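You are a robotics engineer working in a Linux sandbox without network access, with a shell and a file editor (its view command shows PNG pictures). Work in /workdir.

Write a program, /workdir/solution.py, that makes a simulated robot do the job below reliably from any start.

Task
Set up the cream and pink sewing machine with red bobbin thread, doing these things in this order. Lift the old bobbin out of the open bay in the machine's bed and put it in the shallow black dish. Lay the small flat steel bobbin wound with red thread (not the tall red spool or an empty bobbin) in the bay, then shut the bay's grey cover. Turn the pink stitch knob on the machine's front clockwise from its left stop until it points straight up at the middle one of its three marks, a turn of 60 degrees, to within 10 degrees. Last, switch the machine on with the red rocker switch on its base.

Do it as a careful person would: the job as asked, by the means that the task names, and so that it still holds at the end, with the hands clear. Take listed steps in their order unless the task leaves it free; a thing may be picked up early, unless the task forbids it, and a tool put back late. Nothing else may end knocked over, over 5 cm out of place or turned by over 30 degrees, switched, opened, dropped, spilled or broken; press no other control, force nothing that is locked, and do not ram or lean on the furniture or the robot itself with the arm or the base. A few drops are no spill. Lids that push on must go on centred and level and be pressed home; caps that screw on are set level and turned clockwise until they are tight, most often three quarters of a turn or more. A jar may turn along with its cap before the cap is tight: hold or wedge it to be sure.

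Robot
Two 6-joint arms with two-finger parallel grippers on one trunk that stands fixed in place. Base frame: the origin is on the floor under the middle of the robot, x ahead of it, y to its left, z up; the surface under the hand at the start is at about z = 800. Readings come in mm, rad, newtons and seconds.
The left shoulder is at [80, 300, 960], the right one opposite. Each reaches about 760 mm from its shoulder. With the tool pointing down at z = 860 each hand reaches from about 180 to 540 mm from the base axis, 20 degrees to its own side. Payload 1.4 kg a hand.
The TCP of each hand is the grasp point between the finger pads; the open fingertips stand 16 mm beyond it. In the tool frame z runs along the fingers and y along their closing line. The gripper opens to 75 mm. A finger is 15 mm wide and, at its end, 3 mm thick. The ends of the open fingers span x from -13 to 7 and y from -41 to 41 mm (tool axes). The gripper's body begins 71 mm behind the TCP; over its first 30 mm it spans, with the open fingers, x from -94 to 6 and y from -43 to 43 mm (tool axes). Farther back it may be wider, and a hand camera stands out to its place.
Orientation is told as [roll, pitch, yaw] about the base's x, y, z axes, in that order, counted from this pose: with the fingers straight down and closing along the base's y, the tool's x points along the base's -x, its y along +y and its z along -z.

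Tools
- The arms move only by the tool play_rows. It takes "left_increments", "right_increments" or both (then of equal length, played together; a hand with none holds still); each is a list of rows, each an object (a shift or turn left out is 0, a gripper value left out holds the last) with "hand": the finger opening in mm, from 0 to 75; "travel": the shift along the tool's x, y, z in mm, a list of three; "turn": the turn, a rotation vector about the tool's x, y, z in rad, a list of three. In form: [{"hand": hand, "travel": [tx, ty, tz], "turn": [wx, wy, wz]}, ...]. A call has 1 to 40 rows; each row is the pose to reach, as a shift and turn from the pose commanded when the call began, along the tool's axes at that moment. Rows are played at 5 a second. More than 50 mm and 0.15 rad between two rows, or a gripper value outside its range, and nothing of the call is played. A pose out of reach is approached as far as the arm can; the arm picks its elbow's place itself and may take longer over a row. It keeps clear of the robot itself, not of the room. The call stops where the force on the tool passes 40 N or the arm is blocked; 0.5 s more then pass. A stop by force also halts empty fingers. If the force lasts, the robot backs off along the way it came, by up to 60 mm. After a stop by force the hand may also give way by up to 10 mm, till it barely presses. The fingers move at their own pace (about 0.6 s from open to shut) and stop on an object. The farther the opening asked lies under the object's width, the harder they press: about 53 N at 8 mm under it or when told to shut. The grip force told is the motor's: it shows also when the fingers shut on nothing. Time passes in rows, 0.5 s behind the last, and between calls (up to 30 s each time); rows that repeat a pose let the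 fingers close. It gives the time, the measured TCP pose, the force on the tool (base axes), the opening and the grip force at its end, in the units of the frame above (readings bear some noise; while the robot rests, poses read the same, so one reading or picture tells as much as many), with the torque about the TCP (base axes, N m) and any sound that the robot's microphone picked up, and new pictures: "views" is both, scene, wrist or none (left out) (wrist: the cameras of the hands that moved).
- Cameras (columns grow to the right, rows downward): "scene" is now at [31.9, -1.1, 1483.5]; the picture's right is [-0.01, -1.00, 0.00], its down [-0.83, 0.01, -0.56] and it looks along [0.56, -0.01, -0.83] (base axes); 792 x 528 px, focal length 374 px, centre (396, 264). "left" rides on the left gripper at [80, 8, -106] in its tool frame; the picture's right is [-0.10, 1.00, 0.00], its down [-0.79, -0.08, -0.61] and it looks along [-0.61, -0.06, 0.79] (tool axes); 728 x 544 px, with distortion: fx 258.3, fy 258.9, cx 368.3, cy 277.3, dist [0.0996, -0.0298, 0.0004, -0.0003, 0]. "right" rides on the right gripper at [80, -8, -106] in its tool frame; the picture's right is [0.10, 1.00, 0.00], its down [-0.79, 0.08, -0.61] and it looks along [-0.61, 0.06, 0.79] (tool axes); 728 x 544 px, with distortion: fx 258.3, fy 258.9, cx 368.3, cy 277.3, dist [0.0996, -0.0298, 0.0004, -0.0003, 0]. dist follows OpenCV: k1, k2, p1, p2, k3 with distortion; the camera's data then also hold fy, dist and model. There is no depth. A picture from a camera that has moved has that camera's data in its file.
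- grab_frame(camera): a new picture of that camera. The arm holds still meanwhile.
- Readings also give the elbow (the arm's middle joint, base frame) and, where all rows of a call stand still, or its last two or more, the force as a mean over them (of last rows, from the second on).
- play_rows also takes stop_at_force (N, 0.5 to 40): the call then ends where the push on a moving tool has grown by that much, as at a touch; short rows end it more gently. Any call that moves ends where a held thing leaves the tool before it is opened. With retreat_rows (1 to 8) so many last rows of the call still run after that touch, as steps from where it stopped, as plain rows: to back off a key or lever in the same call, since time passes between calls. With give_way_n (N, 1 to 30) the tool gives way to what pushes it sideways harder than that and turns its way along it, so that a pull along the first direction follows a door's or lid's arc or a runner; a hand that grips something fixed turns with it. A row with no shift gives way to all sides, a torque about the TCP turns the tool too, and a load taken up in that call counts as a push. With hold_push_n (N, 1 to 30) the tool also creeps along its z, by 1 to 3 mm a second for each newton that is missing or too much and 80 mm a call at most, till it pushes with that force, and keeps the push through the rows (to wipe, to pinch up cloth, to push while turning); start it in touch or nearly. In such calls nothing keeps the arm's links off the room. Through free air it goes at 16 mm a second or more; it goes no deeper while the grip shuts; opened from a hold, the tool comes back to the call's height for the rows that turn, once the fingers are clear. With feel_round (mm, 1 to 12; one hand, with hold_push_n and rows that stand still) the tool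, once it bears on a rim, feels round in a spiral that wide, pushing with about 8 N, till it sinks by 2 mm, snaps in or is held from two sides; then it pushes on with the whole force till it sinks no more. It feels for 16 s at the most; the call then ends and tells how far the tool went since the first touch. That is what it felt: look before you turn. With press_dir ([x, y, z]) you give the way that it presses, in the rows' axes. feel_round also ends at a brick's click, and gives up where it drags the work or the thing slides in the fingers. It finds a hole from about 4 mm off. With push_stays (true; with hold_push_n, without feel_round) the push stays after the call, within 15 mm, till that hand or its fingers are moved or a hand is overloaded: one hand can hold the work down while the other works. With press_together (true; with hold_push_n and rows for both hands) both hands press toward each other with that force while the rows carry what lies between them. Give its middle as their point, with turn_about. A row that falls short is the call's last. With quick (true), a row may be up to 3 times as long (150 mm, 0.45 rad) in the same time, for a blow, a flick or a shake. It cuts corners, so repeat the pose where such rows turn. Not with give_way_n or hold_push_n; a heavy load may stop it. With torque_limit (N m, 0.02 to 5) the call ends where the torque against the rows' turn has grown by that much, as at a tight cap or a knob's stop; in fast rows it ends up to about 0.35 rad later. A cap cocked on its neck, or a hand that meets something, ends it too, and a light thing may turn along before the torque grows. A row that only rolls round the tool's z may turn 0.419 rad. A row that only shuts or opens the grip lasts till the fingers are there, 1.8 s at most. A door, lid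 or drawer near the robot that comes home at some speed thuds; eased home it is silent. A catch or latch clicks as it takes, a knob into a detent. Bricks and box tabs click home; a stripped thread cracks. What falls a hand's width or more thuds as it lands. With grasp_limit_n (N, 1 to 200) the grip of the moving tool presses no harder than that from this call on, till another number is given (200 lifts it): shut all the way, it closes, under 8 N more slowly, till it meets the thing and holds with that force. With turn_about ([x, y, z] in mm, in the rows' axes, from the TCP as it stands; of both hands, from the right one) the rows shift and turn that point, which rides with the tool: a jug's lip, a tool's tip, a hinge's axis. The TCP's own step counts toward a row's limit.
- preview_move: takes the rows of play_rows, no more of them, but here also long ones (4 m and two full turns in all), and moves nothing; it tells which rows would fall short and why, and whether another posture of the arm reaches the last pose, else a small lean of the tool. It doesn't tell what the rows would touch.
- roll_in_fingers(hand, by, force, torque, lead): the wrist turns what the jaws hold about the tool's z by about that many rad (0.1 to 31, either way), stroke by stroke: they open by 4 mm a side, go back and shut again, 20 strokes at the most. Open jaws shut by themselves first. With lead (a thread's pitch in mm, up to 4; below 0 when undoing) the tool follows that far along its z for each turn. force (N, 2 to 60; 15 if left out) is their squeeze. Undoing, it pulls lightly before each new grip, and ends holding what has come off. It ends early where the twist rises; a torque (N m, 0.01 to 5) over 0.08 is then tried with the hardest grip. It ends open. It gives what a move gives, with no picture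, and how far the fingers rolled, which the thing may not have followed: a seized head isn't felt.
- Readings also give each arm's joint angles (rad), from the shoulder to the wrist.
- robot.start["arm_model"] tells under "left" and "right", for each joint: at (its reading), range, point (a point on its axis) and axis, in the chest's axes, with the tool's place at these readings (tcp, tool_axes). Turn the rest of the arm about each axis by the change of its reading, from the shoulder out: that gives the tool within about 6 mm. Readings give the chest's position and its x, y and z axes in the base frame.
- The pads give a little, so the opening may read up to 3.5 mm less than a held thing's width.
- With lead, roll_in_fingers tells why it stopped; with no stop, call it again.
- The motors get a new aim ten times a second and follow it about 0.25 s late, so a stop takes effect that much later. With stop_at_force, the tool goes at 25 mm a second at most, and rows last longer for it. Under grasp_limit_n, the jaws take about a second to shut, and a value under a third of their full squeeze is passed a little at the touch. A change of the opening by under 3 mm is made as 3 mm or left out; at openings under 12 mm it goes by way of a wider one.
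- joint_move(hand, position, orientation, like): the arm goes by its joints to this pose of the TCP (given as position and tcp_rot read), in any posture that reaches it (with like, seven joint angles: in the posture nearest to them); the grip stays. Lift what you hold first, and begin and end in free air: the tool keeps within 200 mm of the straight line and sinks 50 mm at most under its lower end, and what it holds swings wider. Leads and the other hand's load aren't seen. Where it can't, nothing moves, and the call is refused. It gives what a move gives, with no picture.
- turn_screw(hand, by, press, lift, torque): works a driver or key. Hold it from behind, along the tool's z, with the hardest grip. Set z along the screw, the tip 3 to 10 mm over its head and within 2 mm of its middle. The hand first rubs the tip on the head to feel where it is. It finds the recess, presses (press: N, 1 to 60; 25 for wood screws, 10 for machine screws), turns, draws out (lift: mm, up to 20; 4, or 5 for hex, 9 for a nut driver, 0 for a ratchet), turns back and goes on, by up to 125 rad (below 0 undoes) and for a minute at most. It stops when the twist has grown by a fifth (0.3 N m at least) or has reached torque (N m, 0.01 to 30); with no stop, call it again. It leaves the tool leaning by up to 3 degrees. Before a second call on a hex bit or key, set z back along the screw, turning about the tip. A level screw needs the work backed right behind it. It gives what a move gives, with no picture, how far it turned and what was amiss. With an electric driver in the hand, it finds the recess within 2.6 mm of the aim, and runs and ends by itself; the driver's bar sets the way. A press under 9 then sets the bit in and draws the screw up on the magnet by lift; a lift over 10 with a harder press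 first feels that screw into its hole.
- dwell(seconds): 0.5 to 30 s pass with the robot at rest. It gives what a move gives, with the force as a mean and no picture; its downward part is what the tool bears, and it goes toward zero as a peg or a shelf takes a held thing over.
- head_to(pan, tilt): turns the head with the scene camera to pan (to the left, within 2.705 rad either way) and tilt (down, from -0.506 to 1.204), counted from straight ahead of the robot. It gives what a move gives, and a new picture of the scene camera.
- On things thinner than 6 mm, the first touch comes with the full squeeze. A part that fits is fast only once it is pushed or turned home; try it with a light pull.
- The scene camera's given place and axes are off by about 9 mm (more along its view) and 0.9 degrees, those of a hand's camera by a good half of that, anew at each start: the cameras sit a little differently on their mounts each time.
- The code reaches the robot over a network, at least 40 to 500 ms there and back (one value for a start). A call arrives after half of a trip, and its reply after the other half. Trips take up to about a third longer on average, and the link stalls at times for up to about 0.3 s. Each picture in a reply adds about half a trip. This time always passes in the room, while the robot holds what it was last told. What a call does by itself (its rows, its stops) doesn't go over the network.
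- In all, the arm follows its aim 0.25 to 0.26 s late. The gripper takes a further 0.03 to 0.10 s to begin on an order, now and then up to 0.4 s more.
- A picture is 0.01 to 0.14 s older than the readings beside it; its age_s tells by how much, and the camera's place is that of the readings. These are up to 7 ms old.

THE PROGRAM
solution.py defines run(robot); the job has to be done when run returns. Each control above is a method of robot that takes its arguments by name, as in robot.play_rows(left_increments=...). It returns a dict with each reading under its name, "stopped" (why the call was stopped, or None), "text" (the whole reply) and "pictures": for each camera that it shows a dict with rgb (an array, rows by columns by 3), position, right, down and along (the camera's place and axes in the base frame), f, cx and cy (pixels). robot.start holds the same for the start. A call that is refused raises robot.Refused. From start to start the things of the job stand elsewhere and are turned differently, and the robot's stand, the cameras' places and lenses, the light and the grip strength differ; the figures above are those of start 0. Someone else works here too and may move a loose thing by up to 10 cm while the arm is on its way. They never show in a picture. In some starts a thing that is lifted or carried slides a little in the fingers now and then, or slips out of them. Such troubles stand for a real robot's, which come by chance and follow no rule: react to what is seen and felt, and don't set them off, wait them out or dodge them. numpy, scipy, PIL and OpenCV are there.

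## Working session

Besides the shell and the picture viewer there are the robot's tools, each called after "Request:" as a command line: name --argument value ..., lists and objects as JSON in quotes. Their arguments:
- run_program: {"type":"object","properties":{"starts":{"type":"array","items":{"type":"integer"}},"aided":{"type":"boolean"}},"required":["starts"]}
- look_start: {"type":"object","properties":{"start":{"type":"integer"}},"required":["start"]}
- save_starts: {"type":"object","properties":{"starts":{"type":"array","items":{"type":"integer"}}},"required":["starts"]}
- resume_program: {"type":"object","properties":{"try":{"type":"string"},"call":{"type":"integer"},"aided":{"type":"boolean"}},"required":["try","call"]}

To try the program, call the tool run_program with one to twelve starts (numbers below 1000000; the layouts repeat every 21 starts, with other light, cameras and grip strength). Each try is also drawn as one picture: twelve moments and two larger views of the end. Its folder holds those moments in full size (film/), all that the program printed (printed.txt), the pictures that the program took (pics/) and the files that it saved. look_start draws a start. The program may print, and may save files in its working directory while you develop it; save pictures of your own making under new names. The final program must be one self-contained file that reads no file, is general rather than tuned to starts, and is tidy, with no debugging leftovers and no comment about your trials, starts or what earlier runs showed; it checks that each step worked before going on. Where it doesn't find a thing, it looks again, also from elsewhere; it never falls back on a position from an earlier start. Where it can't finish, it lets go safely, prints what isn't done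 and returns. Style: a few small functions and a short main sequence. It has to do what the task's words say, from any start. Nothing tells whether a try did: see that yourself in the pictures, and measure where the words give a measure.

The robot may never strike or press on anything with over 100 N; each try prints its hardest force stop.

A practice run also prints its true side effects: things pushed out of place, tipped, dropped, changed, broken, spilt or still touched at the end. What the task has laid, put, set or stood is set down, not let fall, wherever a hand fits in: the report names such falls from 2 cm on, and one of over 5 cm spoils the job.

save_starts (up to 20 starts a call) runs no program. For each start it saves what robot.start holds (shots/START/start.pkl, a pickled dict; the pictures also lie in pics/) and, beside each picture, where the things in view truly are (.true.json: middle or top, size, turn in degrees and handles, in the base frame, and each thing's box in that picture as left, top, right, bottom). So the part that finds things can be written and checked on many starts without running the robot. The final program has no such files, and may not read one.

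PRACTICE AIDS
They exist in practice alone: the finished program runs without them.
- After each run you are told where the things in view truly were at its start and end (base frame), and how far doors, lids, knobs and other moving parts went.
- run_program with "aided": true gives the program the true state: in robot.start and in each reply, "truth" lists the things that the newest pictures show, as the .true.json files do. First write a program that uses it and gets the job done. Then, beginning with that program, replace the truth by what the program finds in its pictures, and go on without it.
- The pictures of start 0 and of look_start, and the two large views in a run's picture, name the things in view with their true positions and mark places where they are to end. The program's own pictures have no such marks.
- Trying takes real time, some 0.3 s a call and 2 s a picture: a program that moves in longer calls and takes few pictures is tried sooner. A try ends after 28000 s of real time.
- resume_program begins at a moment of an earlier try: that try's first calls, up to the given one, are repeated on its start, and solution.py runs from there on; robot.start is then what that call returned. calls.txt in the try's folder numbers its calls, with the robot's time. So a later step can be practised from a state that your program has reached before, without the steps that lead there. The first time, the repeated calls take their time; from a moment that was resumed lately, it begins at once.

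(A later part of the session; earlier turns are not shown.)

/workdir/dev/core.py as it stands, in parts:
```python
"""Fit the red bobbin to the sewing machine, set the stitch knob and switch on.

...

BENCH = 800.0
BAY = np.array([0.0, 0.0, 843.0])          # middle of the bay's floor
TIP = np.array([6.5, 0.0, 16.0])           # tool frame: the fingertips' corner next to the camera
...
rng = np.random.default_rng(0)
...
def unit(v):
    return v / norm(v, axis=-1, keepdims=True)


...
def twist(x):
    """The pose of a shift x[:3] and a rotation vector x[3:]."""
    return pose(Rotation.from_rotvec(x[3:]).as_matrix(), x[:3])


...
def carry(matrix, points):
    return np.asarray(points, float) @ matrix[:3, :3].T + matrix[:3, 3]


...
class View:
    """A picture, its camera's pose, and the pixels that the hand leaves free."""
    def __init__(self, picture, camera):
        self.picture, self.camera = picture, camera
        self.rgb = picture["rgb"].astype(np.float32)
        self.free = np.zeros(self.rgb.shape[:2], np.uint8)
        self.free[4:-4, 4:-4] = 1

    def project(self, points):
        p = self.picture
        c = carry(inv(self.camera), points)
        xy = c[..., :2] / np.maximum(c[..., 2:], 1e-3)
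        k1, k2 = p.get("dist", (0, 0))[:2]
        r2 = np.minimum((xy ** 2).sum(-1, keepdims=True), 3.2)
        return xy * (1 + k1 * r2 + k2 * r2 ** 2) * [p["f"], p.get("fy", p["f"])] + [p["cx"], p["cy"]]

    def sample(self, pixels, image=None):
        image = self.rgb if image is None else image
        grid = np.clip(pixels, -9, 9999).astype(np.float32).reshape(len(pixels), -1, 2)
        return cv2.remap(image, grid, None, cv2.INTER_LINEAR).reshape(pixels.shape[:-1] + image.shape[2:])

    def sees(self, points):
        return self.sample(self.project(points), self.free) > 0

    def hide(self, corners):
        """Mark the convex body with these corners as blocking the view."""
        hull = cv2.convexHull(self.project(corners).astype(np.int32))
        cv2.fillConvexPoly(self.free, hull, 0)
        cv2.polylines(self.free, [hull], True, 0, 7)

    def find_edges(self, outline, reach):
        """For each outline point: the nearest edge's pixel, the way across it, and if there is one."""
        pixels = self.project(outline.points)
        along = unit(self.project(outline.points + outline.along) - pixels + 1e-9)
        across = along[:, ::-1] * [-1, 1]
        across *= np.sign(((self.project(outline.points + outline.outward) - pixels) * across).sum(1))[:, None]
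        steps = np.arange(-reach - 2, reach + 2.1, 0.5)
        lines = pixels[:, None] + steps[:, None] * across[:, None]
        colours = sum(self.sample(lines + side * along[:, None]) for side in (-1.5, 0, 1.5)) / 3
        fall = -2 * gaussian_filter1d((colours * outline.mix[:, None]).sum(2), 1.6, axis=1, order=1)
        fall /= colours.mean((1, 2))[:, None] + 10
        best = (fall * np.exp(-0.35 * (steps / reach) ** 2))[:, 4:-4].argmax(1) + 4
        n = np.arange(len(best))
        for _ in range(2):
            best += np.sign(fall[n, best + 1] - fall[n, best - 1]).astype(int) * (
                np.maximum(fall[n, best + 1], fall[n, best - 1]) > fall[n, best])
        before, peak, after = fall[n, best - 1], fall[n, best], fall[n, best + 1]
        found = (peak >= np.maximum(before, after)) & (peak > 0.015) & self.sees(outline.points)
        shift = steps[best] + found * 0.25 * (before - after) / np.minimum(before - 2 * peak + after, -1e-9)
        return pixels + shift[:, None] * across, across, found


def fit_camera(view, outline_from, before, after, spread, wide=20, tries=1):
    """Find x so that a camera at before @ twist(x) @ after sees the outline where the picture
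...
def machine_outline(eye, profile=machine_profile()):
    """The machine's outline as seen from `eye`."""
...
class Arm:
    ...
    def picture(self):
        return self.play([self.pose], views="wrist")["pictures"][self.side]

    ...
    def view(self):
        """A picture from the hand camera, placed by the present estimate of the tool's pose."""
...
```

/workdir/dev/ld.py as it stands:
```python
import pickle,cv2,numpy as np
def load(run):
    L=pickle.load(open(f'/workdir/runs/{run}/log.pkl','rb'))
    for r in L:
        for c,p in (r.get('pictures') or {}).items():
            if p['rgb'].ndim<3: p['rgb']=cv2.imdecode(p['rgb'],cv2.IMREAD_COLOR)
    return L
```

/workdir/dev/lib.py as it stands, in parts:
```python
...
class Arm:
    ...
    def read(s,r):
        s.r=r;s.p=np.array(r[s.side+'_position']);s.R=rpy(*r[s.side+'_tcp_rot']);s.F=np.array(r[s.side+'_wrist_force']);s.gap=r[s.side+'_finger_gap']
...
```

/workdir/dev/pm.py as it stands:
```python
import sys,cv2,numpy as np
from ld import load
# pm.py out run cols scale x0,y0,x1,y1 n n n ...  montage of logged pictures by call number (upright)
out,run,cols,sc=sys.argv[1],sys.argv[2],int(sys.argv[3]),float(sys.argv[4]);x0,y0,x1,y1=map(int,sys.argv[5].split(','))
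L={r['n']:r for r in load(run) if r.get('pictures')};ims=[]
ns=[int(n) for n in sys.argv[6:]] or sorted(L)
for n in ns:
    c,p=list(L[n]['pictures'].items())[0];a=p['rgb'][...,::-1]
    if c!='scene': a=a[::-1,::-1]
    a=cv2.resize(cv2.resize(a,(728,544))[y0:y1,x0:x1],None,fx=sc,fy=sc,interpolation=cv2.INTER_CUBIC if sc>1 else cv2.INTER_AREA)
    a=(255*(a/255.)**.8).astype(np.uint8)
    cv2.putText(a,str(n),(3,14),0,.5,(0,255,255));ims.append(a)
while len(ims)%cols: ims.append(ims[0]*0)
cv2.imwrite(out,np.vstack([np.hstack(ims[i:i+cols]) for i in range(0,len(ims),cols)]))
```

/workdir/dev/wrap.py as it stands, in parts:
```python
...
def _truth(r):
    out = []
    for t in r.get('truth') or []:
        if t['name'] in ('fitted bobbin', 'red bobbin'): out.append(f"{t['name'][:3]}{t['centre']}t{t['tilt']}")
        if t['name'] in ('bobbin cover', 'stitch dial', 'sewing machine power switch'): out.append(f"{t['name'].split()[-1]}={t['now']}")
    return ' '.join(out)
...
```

View /workdir/dev/a.png

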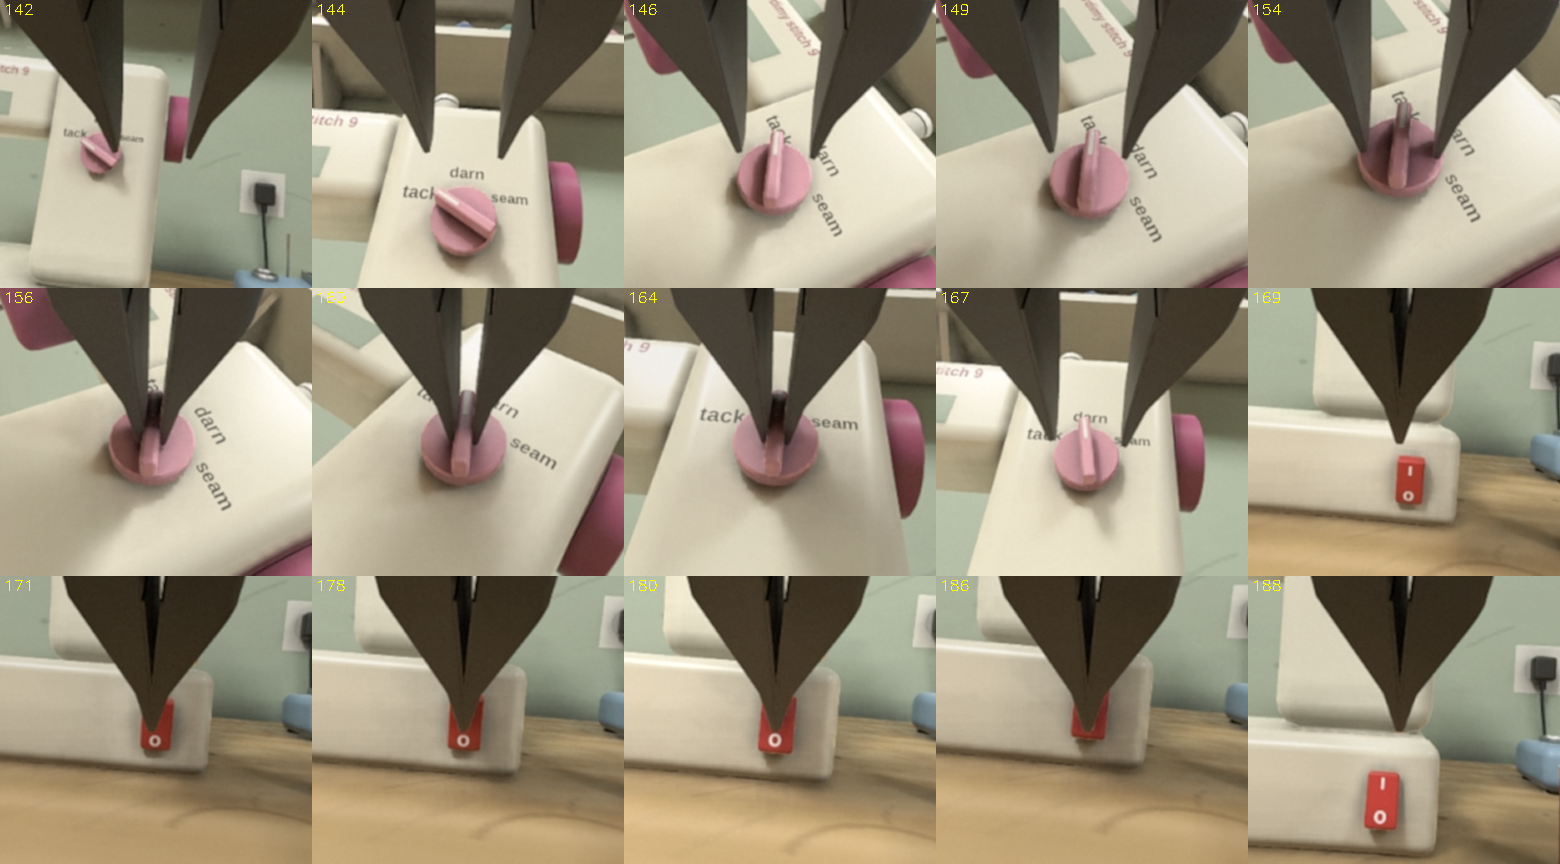

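View /workdir/runs/007_start0/film.png

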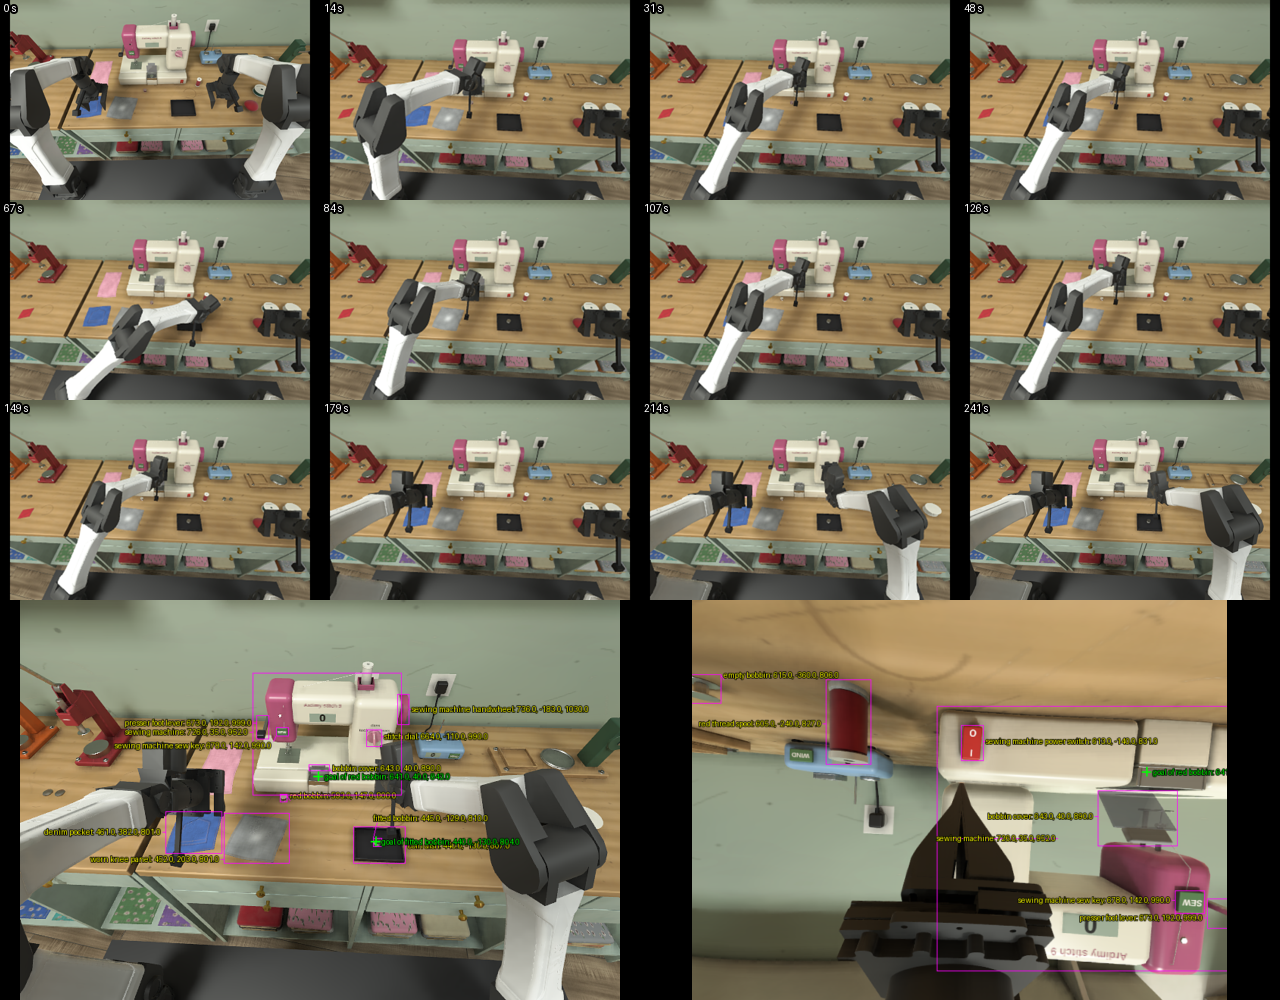

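```bash
cd /workdir/dev
python - <<'E'
s=open('core.py').read()
s=s.replace('''    def find_edges(self, outline, reach):''','''    def edginess(self, points, along):
        """How clearly the picture has an edge of any colour through these points, running this way."""
        pixels = self.project(points)
        way = unit(self.project(points + along) - pixels + 1e-9)[..., None]
        gx, gy = (self.sample(pixels, slope) for slope in self.slopes)
        across = ((gx * way[..., 1, :] - gy * way[..., 0, :]) ** 2).sum(-1)
        lengthwise = ((gx * way[..., 0, :] + gy * way[..., 1, :]) ** 2).sum(-1)
        return (across - lengthwise) / (across + lengthwise + 0.06 ** 2) * self.sample(pixels, self.free)

    def find_edges(self, outline, reach):''')
s=s.replace('''        self.free[4:-4, 4:-4] = 1
''','''        self.free[4:-4, 4:-4] = 1
        shades = np.log(cv2.GaussianBlur(self.rgb, None, 0.6) + 25)
        self.slopes = [cv2.Sobel(shades, -1, *axis, scale=1 / 8) for axis in ((1, 0), (0, 1))]
''')
open('core.py','w').write(s)
E
cat > views.py <<'E'
from core import *
from ld import load
np.set_printoptions(precision=1,suppress=True,linewidth=170)
def mkview(r):
    side=r['side'];v=View(r['pictures'][side],r['mount']);half=r[side+'_finger_gap']/2
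    finger = np.array([[7, 3, 17], [-9, 0, 17], [7, 27, -50], [7, 28, -68], [-90, 28, -68], [-85, -1, -68], [7, -1, -68]])
    for s in (1,-1): v.hide((finger+[0,half,0])*[1,s,1])
    v.hide([[x, y, z] for x in (9, -90) for y in (-44, 44) for z in (-57, -110)])
    v.camera=r['pose']@r['mount'];v.r=r
    v.truth={t['name']:t for t in r.get('truth') or []}
    return v
def views(run): return {r['n']:mkview(r) for r in load(run) if 'mount' in r}
E
cat > t7.py <<'E'
from views import *
from scipy.optimize import minimize
V=views('007_start0')
def cover(p,deg):
    hx,hz,r0,r1,up,w,W,upP=p;a=np.radians(deg);out=np.array([-np.cos(a),0,np.sin(a)]);nrm=np.array([np.sin(a),0,np.cos(a)]);Y=np.array([0,1.,0]);H=np.array([hx,0,hz])
    P=[];A=[]
    for y in np.linspace(-16,16,9): P.append(H+r1*out+up*nrm+y*Y);A.append(Y)
    for s in(1,-1):
        for r in np.linspace(r0+2,r1-2,4): P.append(H+r*out+up*nrm+s*w*Y);A.append(out)
        for y in(23,25,27): P.append(H+r0*out+upP*nrm+s*y*Y);A.append(Y)
        for r in np.linspace(8,r0-3,6): P.append(H+r*out+upP*nrm+s*W*Y);A.append(out)
    return np.array(P),np.array(A)
ns=[14,23,46,63,103,105,114,119,127,129,136,139,188,169]
def cost(p): return -np.mean([V[n].edginess(*cover(np.r_[22,862,p],V[n].truth['bobbin cover']['now'])).mean() for n in ns])
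best=min((minimize(cost,np.array([47,59,0,20,30,0])+rng.normal(size=6)*1.5,method='Powell',options=dict(maxfev=500,xtol=.05)) for _ in range(6)),key=lambda r:r.fun)
print(best.x,best.fun)
ims=[]
for n in [23,105,119,127,139,188]:
    v=V[n];P,_=cover(np.r_[22,862,best.x],v.truth['bobbin cover']['now']);px=v.project(P);c=px.mean(0).astype(int)
    x0,y0=np.clip(c-65,0,[598,414]);a=cv2.resize(v.picture['rgb'][y0:y0+130,x0:x0+130,::-1],None,fx=4,fy=4,interpolation=cv2.INTER_CUBIC)
    for q in px: cv2.circle(a,tuple(((q-[x0,y0]+.5)*4).astype(int).tolist()),2,(0,0,255),-1)
    ims.append(a[::-1,::-1])
cv2.imwrite('a.png',np.vstack([np.hstack(ims[:3]),np.hstack(ims[3:])]))
E
time python t7.py
```

```text
[45.8 58.9 -0.6 19.5 30.  -1.2] -0.5238820500788385
real	0m8.722s
user	0m8.149s
sys	0m0.626s
```

View /workdir/dev/a.png

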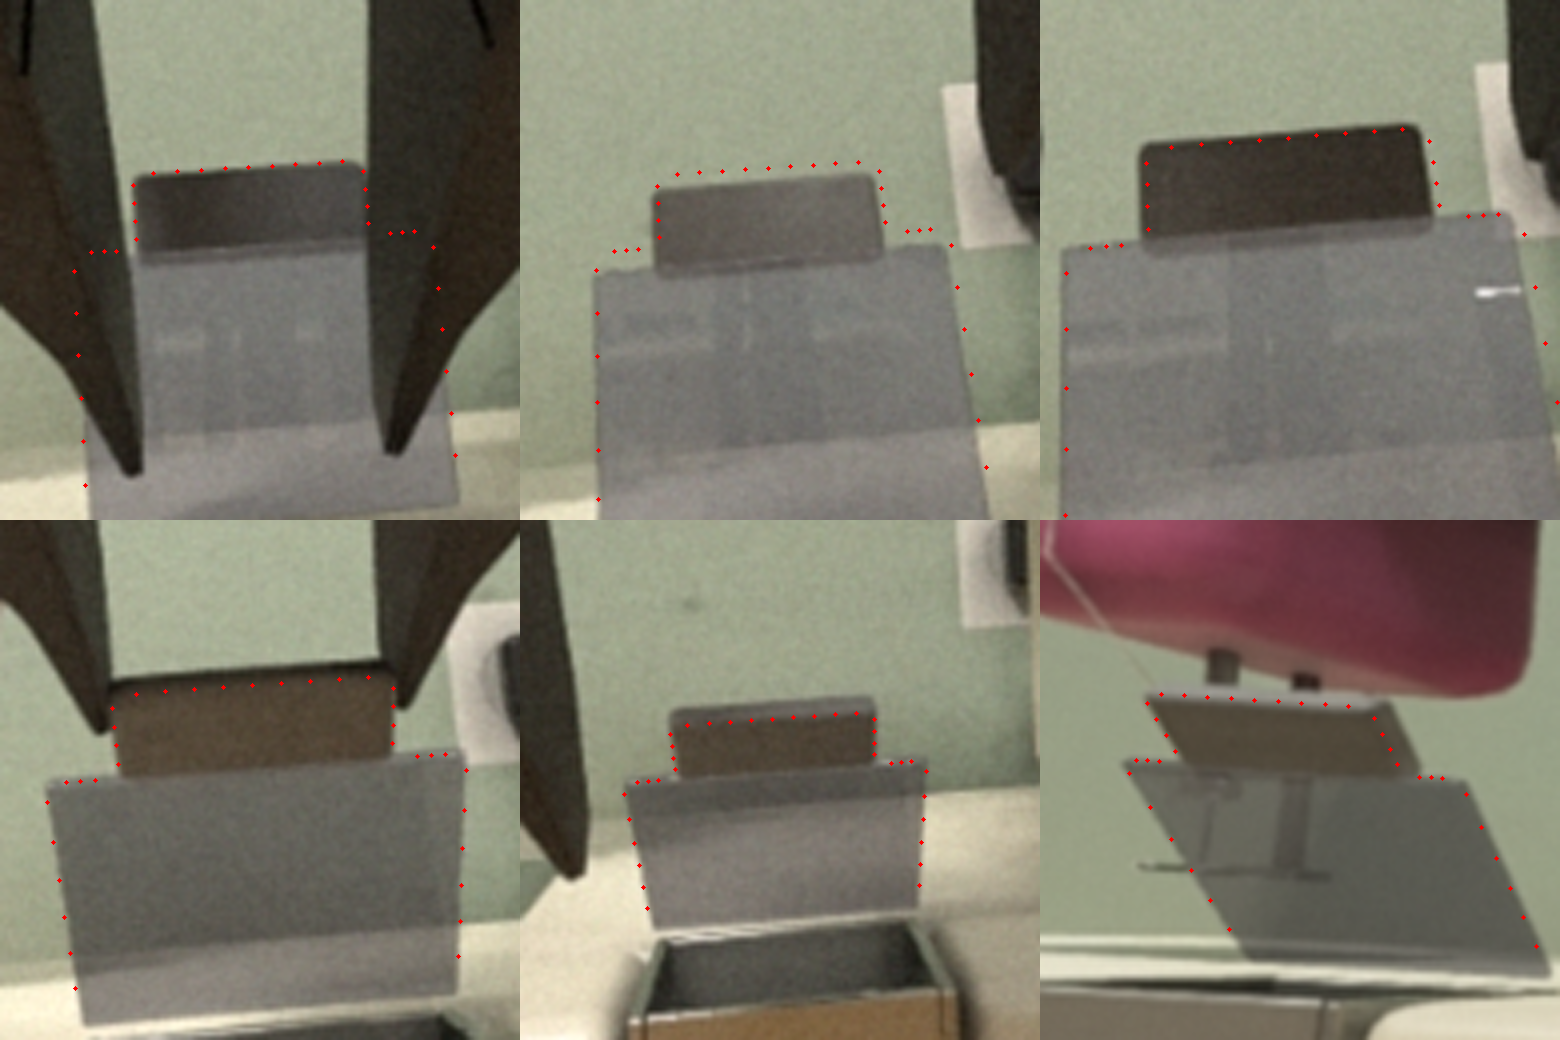

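```bash
cd /workdir/dev; cat > t8.py <<'E'
from views import *
import sys
V=views(sys.argv[1]);ims=[]
show=[int(a) for a in sys.argv[2:]]
for n,v in V.items():
    r=v.r;res=[]
    for k in range(6):
        P=r['pose']@twist(rng.normal(size=6)*[2,2,2,.008,.008,.008]*(k>0))
        x,sh=fit_camera(v,machine_outline,P,r['mount'],np.array([4,4,4,.015,.015,.015]),10,1)
        res.append(np.r_[carry(P@twist(x),TIP)-carry(r['pose'],TIP),sh*100])
    res=np.array(res);v.camera=r['pose']@r['mount'];o=machine_outline(v.camera[:3,3])
    print(n,'seen',v.sees(o.points).sum(),'mean',res.mean(0),'sd',res.std(0),'refit',res[0],'best',res[res[:,3].argmax()])
    if n in show:
        e,ac,f=v.find_edges(o,3);px=v.project(o.points);a=cv2.resize(v.picture['rgb'][...,::-1],None,fx=1.1,fy=1.1)
        for p,q,ff,s in zip(px,e,f,v.sees(o.points)):
            if s: cv2.circle(a,tuple((p*1.1).astype(int).tolist()),2,(0,255,0) if ff and norm(p-q)<1 else (0,0,255),-1)
        ims.append(a[::-1,::-1])
if ims: cv2.imwrite('a.png',np.vstack([np.hstack(ims[i:i+2]) for i in range(0,len(ims),2)]))
E
time python t8.py 007_start0 105 114 149 72
```

```text
7 seen 105 mean [-0.  -0.  -0.  87.6] sd [0. 0. 0. 0.] refit [-0.  -0.  -0.  87.6] best [-0.  -0.  -0.  87.6]
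14 seen 112 mean [-0.  -0.  -0.  85.6] sd [0. 0. 0. 0.] refit [ 0.  -0.  -0.  85.6] best [ 0.   0.  -0.  85.7]
23 seen 88 mean [-0.   0.   0.  88.6] sd [0. 0. 0. 0.] refit [ 0.   0.  -0.  88.6] best [ 0.   0.  -0.  88.6]
37 seen 78 mean [-0.  -0.   0.1 85. ] sd [0.  0.  0.1 1.4] refit [-0.1 -0.   0.1 85.9] best [-0.1 -0.   0.1 85.9]
39 seen 77 mean [-0.  -0.   0.  89.2] sd [0.  0.  0.  0.6] refit [-0.  -0.   0.  88.3] best [-0.  -0.   0.  89.6]
46 seen 102 mean [ 0.  -0.  -0.  85.5] sd [0.  0.  0.  0.4] refit [ 0.   0.  -0.  85.3] best [ 0.   0.   0.  86.3]
50 seen 99 mean [-0.2 -0.   0.1 87. ] sd [0.3 0.1 0.2 0.9] refit [-0.1 -0.   0.1 86.9] best [ 0.4 -0.1 -0.2 88.9]
57 seen 93 mean [ 0.2 -0.1 -0.  87.1] sd [0.3 0.3 0.1 0. ] refit [ 0.3 -0.2  0.  87.1] best [ 0.3 -0.2  0.  87.1]
60 seen 101 mean [ 0.1 -0.  -0.1 95.4] sd [0.1 0.1 0.1 0.7] refit [ 0.1 -0.  -0.1 96. ] best [ 0.1 -0.  -0.1 96. ]
63 seen 100 mean [ 0.   0.   0.  84.5] sd [0.  0.  0.  0.5] refit [ 0.  0.  0. 85.] best [ 0.  0.  0. 85.]
65 seen 97 mean [-0.  -0.  -0.  75.4] sd [0.  0.  0.  0.4] refit [-0.   0.  -0.  75.3] best [ 0.  -0.  -0.  76.3]
72 seen 72 mean [ 0.  0. -0. 81.] sd [0.  0.  0.  1.7] refit [ 0.   0.  -0.  80.6] best [ 0.  -0.  -0.  83.3]
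74 seen 74 mean [-0.  -0.   0.  78.2] sd [0.  0.  0.  0.5] refit [-0.  -0.   0.  78.4] best [-0.  -0.   0.  78.4]
76 seen 103 mean [-0.   0.   0.  83.5] sd [0. 0. 0. 0.] refit [ 0.   0.   0.  83.5] best [ 0.   0.   0.  83.5]
78 seen 122 mean [-0.  -0.   0.  89.5] sd [0.  0.  0.  0.3] refit [-0.  -0.   0.  89.3] best [-0.  -0.  -0.  90.2]
80 seen 99 mean [ 0.   0.  -0.  85.7] sd [0.  0.  0.  0.4] refit [ 0.  -0.  -0.  85.9] best [ 0.  -0.  -0.  85.9]
95 seen 75 mean [ 0.   0.  -0.  86.7] sd [0. 0. 0. 0.] refit [-0.   0.  -0.  86.7] best [-0.   0.  -0.  86.7]
103 seen 95 mean [ 0.   0.  -0.  90.2] sd [0.  0.  0.  0.5] refit [ 0.  -0.  -0.  89.5] best [-0.  -0.  -0.  90.5]
105 seen 50 mean [ 0.2 -0.1  0.4 67.9] sd [0.3 0.4 1.  4.3] refit [ 0.   0.1 -0.  66. ] best [ 0.9 -0.9  2.8 77.6]
114 seen 53 mean [ 0.1  0.1 -1.1 72.2] sd [0.2 0.2 1.6 6.1] refit [-0.  -0.   0.  77.4] best [-0.  -0.   0.  77.4]
119 seen 51 mean [ 0.   0.  -0.  68.6] sd [0. 0. 0. 0.] refit [ 0.   0.  -0.  68.6] best [ 0.   0.  -0.  68.6]
121 seen 63 mean [ 0.   0.  -0.  65.1] sd [0. 0. 0. 0.] refit [ 0.  -0.  -0.  65.1] best [ 0.  -0.  -0.  65.1]
127 seen 80 mean [ 0.7  0.2 -1.8 75. ] sd [0.7 0.2 1.8 9.6] refit [ 0.  0. -0. 85.] best [ 0.  0. -0. 85.]
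129 seen 64 mean [ 0.   0.  -0.  82.9] sd [0.  0.  0.  0.5] refit [ 0.   0.  -0.  84.1] best [ 0.   0.  -0.  84.1]
136 seen 96 mean [-0. -0.  0. 76.] sd [0. 0. 0. 0.] refit [-0. -0.  0. 76.] best [-0. -0.  0. 76.]
139 seen 90 mean [-0. -0. -0. 90.] sd [0. 0. 0. 0.] refit [-0.  0. -0. 90.] best [-0.  0. -0. 90.]
142 seen 149 mean [-0.2  0.2  0.  91.7] sd [0.2 0.2 0.1 0.5] refit [-0.   0.   0.  91.3] best [-0.5  0.4  0.1 92.6]
144 seen 92 mean [-0.1  0.   0.  90.2] sd [0. 0. 0. 0.] refit [-0.   0.   0.  90.2] best [-0.   0.   0.  90.2]
146 seen 78 mean [ 0.3  0.2  0.1 75.6] sd [0. 0. 0. 0.] refit [ 0.3  0.2  0.1 75.6] best [ 0.3  0.2  0.1 75.6]
149 seen 70 mean [-0.  -0.1 -0.  73.8] sd [0.1 0.1 0.1 0.9] refit [ 0.   0.   0.  72.9] best [-0.1 -0.2 -0.1 74.6]
154 seen 53 mean [ 0.   0.   0.  71.7] sd [0. 0. 0. 0.] refit [ 0.   0.   0.  71.7] best [ 0.   0.   0.  71.7]
156 seen 47 mean [-0.1 -0.  -0.  68.1] sd [0. 0. 0. 0.] refit [-0.1 -0.  -0.  68.1] best [-0.1 -0.  -0.  68.1]
158 seen 47 mean [ 0. -0.  0. 86.] sd [0. 0. 0. 1.] refit [-0.  0.  0. 87.] best [-0.  0.  0. 87.]
160 seen 69 mean [ 0.   0.  -0.  92.8] sd [0. 0. 0. 0.] refit [-0.   0.  -0.  92.8] best [-0.   0.  -0.  92.8]
162 seen 80 mean [ 0.   0.   0.  90.2] sd [0.  0.  0.  0.5] refit [-0.  0. -0. 90.] best [-0.   0.   0.  91.2]
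164 seen 63 mean [-0.   0.  -0.  89.4] sd [0.  0.  0.  0.7] refit [-0.   0.  -0.  88.9] best [-0.   0.  -0.  90.5]
167 seen 93 mean [-0.1  0.  -0.1 88.2] sd [0. 0. 0. 0.] refit [-0.   0.  -0.1 88.2] best [-0.   0.  -0.1 88.2]
169 seen 102 mean [ 0.1 -0.  -0.1 95.1] sd [0.1 0.  0.  0. ] refit [ 0.   0.  -0.1 95.1] best [ 0.   0.  -0.1 95.1]
171 seen 86 mean [-0.   0.  -0.  85.3] sd [0.1 0.  0.  0.5] refit [ 0.   0.  -0.  84.9] best [ 0. -0. -0. 86.]
174 seen 86 mean [-0.   0.   0.  84.9] sd [0. 0. 0. 0.] refit [-0.  -0.   0.  84.9] best [-0.  -0.   0.  84.9]
176 seen 86 mean [-0.   0.   0.  75.7] sd [0.  0.  0.  0.8] refit [ 0.  -0.  -0.  75.6] best [-0.   0.   0.  76.7]
178 seen 84 mean [ 0. -0. -0. 81.] sd [0. 0. 0. 0.] refit [-0.  0. -0. 81.] best [-0.  0. -0. 81.]
180 seen 84 mean [-0.  -0.  -0.  81.7] sd [0.1 0.  0.  0.6] refit [ 0.  -0.  -0.  82.1] best [ 0.  -0.  -0.  82.1]
182 seen 80 mean [-0.   0.  -0.  82.5] sd [0.1 0.  0.  0. ] refit [ 0.  -0.  -0.  82.5] best [ 0.  -0.  -0.  82.5]
184 seen 80 mean [-0.   0.  -0.  76.5] sd [0.  0.  0.  0.5] refit [ 0.   0.  -0.1 76.2] best [ 0.   0.  -0.  77.5]
186 seen 79 mean [-0.  -0.   0.  79.7] sd [0. 0. 0. 0.] refit [-0.  -0.   0.  79.7] best [-0.  -0.   0.  79.7]
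188 seen 109 mean [-0.   0.   0.  89.6] sd [0.  0.  0.  0.4] refit [-0.  0.  0. 89.] best [-0.  -0.   0.  89.9]
real	0m3.771s
user	0m3.364s
sys	0m0.588s
```

View /workdir/dev/a.png

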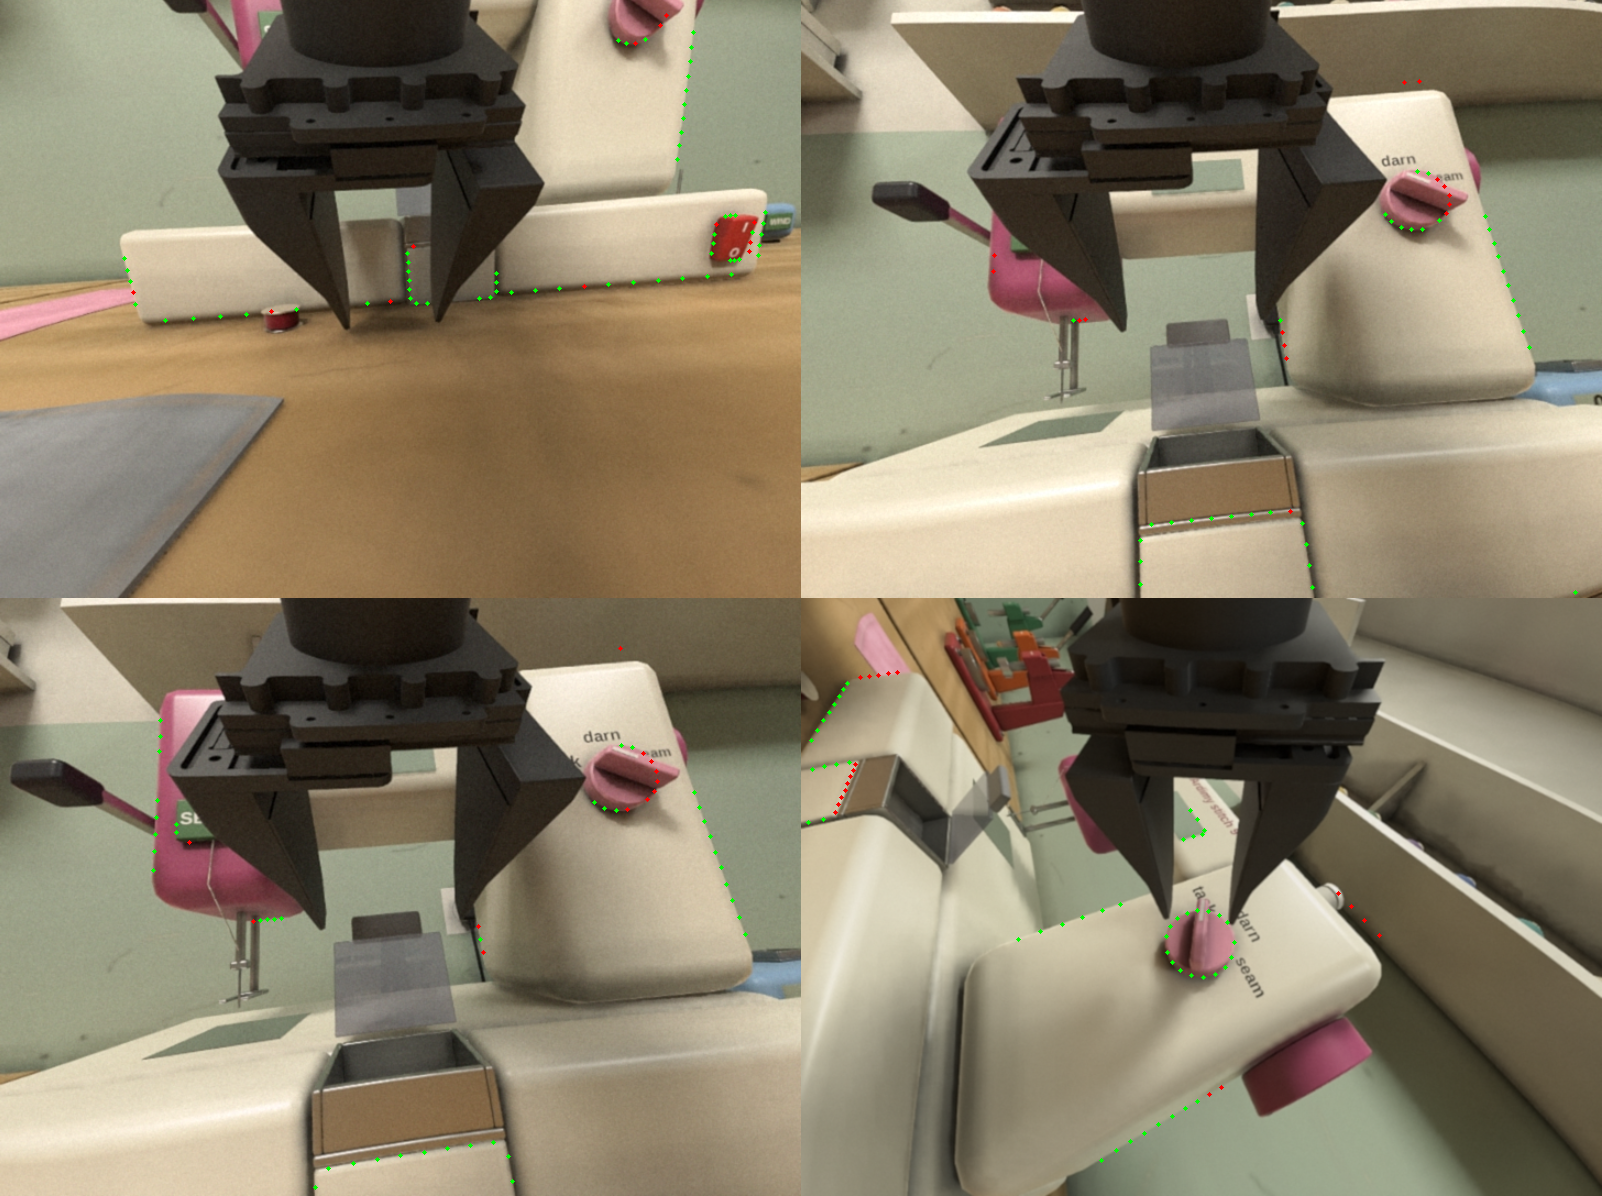

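```bash
cd /workdir/dev; cat > find.py <<'E'


def grid(*axes):
    return np.stack(np.meshgrid(*axes, indexing="ij"), -1).reshape(-1, len(axes))


def around(view, feet, marks):
    """Points on bobbins that stand on `feet`, by angle from the near side, radius and height."""
    angle, radius, height = np.array(marks, float).T
    to_eye = view.camera[:3, 3] - feet
    angle = np.arctan2(to_eye[:, 1], to_eye[:, 0])[:, None] + np.radians(angle)
    outward = np.dstack([np.cos(angle), np.sin(angle), 0 * angle])
    return feet[:, None] + outward * radius[:, None] + UP * height[:, None], np.cross(UP, outward)


def bobbin_likeness(view, feet, top_only=False):
    """How well a bobbin on each of these feet explains the picture's edges."""
    top = view.edginess(*around(view, feet, [(a, 10.5, 11.3) for a in range(-169, 180, 22)]))
    if top_only:
        return top.mean(1)
    bottom = view.edginess(*around(view, feet, [(a, 9.4, 1) for a in range(-60, 61, 20)]))
    sides = view.edginess(around(view, feet, grid([-87, 87], [9.4], [2, 3.5, 5, 6.5]))[0], UP)
    return np.c_[top, bottom, sides].mean(1)


def redness(view, feet):
    """The share of red on the near side of bobbins on these feet."""
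    points = around(view, feet, grid([-45, -15, 15, 45], [9.4], [2.5, 5]))[0]
    red, green, blue = np.moveaxis(view.sample(view.project(points)), 2, 0)
    return (red > 1.2 * (green + blue) + 5).mean(1)
E
sed -i 's/^BENCH = 800.0/UP = np.array([0.0, 0.0, 1.0])\nBENCH = 800.0/' core.py
cat > t9.py <<'E'
from views import *
import sys,time
exec(open('find.py').read())
ims=[]
for run in sys.argv[1:]:
  V=views(run);o=None
  for n,v in V.items():
    if not v.r.get('ok'): continue
    if o is None: o=np.array(v.truth['fitted bobbin']['centre'])*[1,1,0]
    for name in('red bobbin','fitted bobbin'):
        if name not in v.truth: continue
        c=np.array(v.truth[name]['centre'])-o;fl=[z for z in(800,804,843) if abs(c[2]-5.75-z)<1.1]
        if not fl or not v.sees(c[None]+[[0,9,5],[0,-9,5],[-9,0,-5]]).all(): continue
        fl=fl[0];t=time.time()
        if fl==843: F=grid(np.arange(-11,12,.5),np.arange(-16,17,.5),[fl])
        else: F=grid(np.arange(-290,-34,2),np.arange(-300,250,2),[fl])
        s=np.concatenate([bobbin_likeness(v,F[i:i+20000],fl==843) for i in range(0,len(F),20000)])
        rd=np.concatenate([redness(v,F[i:i+20000]) for i in range(0,len(F),20000)])
        near=norm(F[:,:2]-c[:2],axis=1)<(5 if fl==843 else 25)
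        if fl!=843: s=s-(abs(rd-(name=='red bobbin'))*.5)
        b=np.argmax(np.where(near,s,-9));w=np.argmax(np.where(near,-9,s))
        G=F[b]+grid(np.arange(-10,10.1,1),np.arange(-4,4.1,.5),np.arange(-3,3.1,.5));g=bobbin_likeness(v,G,fl==843);k=np.exp((g-g.max())*30);G2=(G*k[:,None]).sum(0)/k.sum()
        d=v.camera[:3,3]-c
        print(run[:3],n,name[:3],fl,'dist %.0f elev %.0f'%(norm(d),np.degrees(np.arcsin(d[2]/norm(d)))),'err',(F[b]-c)[:2],'s %.2f red %.1f'%(s[b],rd[b]),'3d',G2-[c[0],c[1],fl],'%.2f'%g.max(),'| other %.2f'%s[w],F[w,:2],'%.1fs'%(time.time()-t))
        px=v.project(c);x0,y0=np.clip(px.astype(int)-30,0,[668,484]);a=cv2.resize(v.picture['rgb'][y0:y0+60,x0:x0+60,::-1][::-1,::-1],None,fx=3.3,fy=3.3,interpolation=cv2.INTER_CUBIC);cv2.putText(a,f'{run[:3]} {n}',(2,12),0,.45,(0,255,255));ims.append(a)
while len(ims)%8: ims.append(ims[0]*0)
cv2.imwrite('a.png',np.vstack([np.hstack(ims[i:i+8]) for i in range(0,len(ims),8)]))
E
python t9.py 007_start0 006_start0
```

```text
007 7 red 800 dist 259 elev 41 err [-1.  1.] s 0.13 red 0.1 3d [ 0.4  0.1 -1.4] 0.71 | other -0.12 [ -36 -290] 0.3s
007 7 fit 843 dist 298 elev 25 err [ 0.  -0.5] s 0.69 red 0.0 3d [ 2.4 -0.6 -1.1] 0.71 | other 0.43 [-5. -1.] 0.0s
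007 14 fit 843 dist 185 elev 20 err [-2.5  0. ] s 0.68 red 0.0 3d [ 3.2 -0.1 -2. ] 0.76 | other 0.58 [-5.  -0.5] 0.0s
007 23 fit 843 dist 152 elev 18 err [-4.5  0. ] s 0.71 red 0.0 3d [ 0.4 -0.4 -1.4] 0.75 | other 0.66 [-5.5 -1. ] 0.0s
007 37 fit 843 dist 146 elev 8 err [ 3. -1.] s 0.28 red 0.0 3d [ 6.4 -0.5  2.2] 0.80 | other 0.46 [11.5  5. ] 0.0s
007 50 red 800 dist 357 elev 16 err [-5. -1.] s 0.45 red 0.8 3d [ 0.2  0.7 -1.5] 0.72 | other -0.09 [-52  62] 0.3s
007 57 red 800 dist 339 elev 8 err [-7. -9.] s 0.42 red 0.6 3d [-7.6 -9.  -0.5] 0.63 | other 0.14 [-92  26] 0.3s
007 60 red 800 dist 345 elev 13 err [-1. -1.] s 0.47 red 0.9 3d [ 0.2  0.3 -1.6] 0.70 | other 0.12 [-194 -170] 0.3s
007 60 fit 804 dist 165 elev 27 err [-5. -1.] s 0.66 red 0.0 3d [-6.3 -0.4  0.4] 0.80 | other 0.41 [-92  28] 0.3s
007 63 red 800 dist 185 elev 40 err [-1.  1.] s 0.16 red 0.1 3d [ 0.4  0.7 -1.6] 0.66 | other -0.37 [ -38 -166] 0.3s
007 65 red 800 dist 189 elev 25 err [-3.  1.] s 0.28 red 0.6 3d [-0.5 -0.  -1.7] 0.67 | other -0.31 [ -50 -132] 0.3s
007 72 red 800 dist 179 elev 13 err [-9. -1.] s 0.35 red 0.8 3d [-6.8 -1.2 -1.1] 0.57 | other -0.14 [-72  48] 0.3s
007 74 red 800 dist 180 elev 12 err [-9. -1.] s 0.32 red 0.8 3d [-8.  -2.  -0.7] 0.56 | other -0.13 [-70 -80] 0.3s
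007 76 red 800 dist 207 elev 31 err [-1.  1.] s 0.18 red 0.5 3d [-0.1 -0.4 -1.4] 0.73 | other -0.33 [ -50 -152] 0.3s
007 78 red 800 dist 213 elev 33 err [-1. -1.] s 0.30 red 0.4 3d [-0.1 -0.3 -1.3] 0.71 | other -0.37 [-46 132] 0.3s
007 95 red 800 dist 151 elev 24 err [-3. -1.] s 0.25 red 0.6 3d [ 0.8  1.  -1.9] 0.72 | other -0.34 [-54  76] 0.3s
007 136 red 800 dist 170 elev 15 err [-3. -3.] s 0.34 red 0.6 3d [-4.1 -2.1  0.1] 0.62 | other -0.24 [-54  80] 0.3s
007 139 red 800 dist 228 elev 32 err [-1. -1.] s 0.26 red 0.2 3d [-0.2 -0.5 -1.2] 0.73 | other -0.34 [ -36 -284] 0.3s
006 7 red 800 dist 259 elev 41 err [-1.  1.] s 0.12 red 0.1 3d [ 0.2  0.1 -1. ] 0.66 | other -0.08 [ -36 -288] 0.3s
006 7 fit 843 dist 297 elev 25 err [ 0.  -0.5] s 0.70 red 0.0 3d [ 1.9 -0.6 -1. ] 0.72 | other 0.42 [-5.5  1. ] 0.0s
006 9 fit 843 dist 180 elev 26 err [-2.  -0.5] s 0.84 red 0.0 3d [ 1.9 -0.6 -1.8] 0.86 | other 0.63 [-5.  -0.5] 0.0s
006 20 fit 843 dist 155 elev 24 err [-2.5  0. ] s 0.82 red 0.0 3d [ 0.6 -0.1 -1.2] 0.82 | other 0.70 [-5.   0.5] 0.0s
006 29 fit 843 dist 162 elev 20 err [-1.5  0.5] s 0.74 red 0.0 3d [ 2.3  0.1 -1.7] 0.78 | other 0.68 [-5.   1.5] 0.0s
006 36 fit 843 dist 144 elev 16 err [-3.5  0.5] s 0.63 red 0.0 3d [ 1.1 -0.  -1.1] 0.67 | other 0.58 [-3. -4.] 0.0s
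006 38 fit 843 dist 142 elev 19 err [-3.5 -0.5] s 0.69 red 0.0 3d [ 2.1 -0.4 -1.8] 0.74 | other 0.55 [-7.  -1.5] 0.0s
006 43 fit 843 dist 148 elev 23 err [-2.5  0. ] s 0.76 red 0.0 3d [ 2.7 -0.5 -2.1] 0.85 | other 0.61 [-7.  -0.5] 0.0s
006 45 red 800 dist 290 elev 26 err [-1. -1.] s 0.30 red 0.4 3d [-0.2  0.2 -0.9] 0.76 | other -0.05 [-156 -114] 0.3s
006 47 red 800 dist 431 elev 13 err [-9. -5.] s 0.48 red 0.6 3d [-9.3 -3.8 -0.4] 0.75 | other -0.06 [-46  56] 0.3s
006 47 fit 843 dist 475 elev 6 err [-2.  -4.5] s 0.77 red 0.0 3d [-1.8 -4.6 -0.7] 0.80 | other 0.80 [-11.   7.] 0.0s
006 52 red 800 dist 343 elev 7 err [-9. -9.] s 0.43 red 0.8 3d [-10.6  -7.9  -1.3] 0.72 | other 0.26 [-96  30] 0.3s
006 52 fit 843 dist 377 elev 0 err [3. 3.] s 0.06 red 0.0 3d [-1.   3.8  2.9] 0.95 | other 0.07 [11.  6.] 0.0s
006 55 red 800 dist 427 elev 15 err [-5. -3.] s 0.42 red 0.6 3d [-5.7 -2.  -0.6] 0.68 | other -0.13 [-50  54] 0.3s
006 55 fit 843 dist 468 elev 8 err [-1.5 -4.5] s 0.73 red 0.0 3d [-1.9 -4.2 -0.8] 0.73 | other 0.73 [-1. -9.] 0.0s
```

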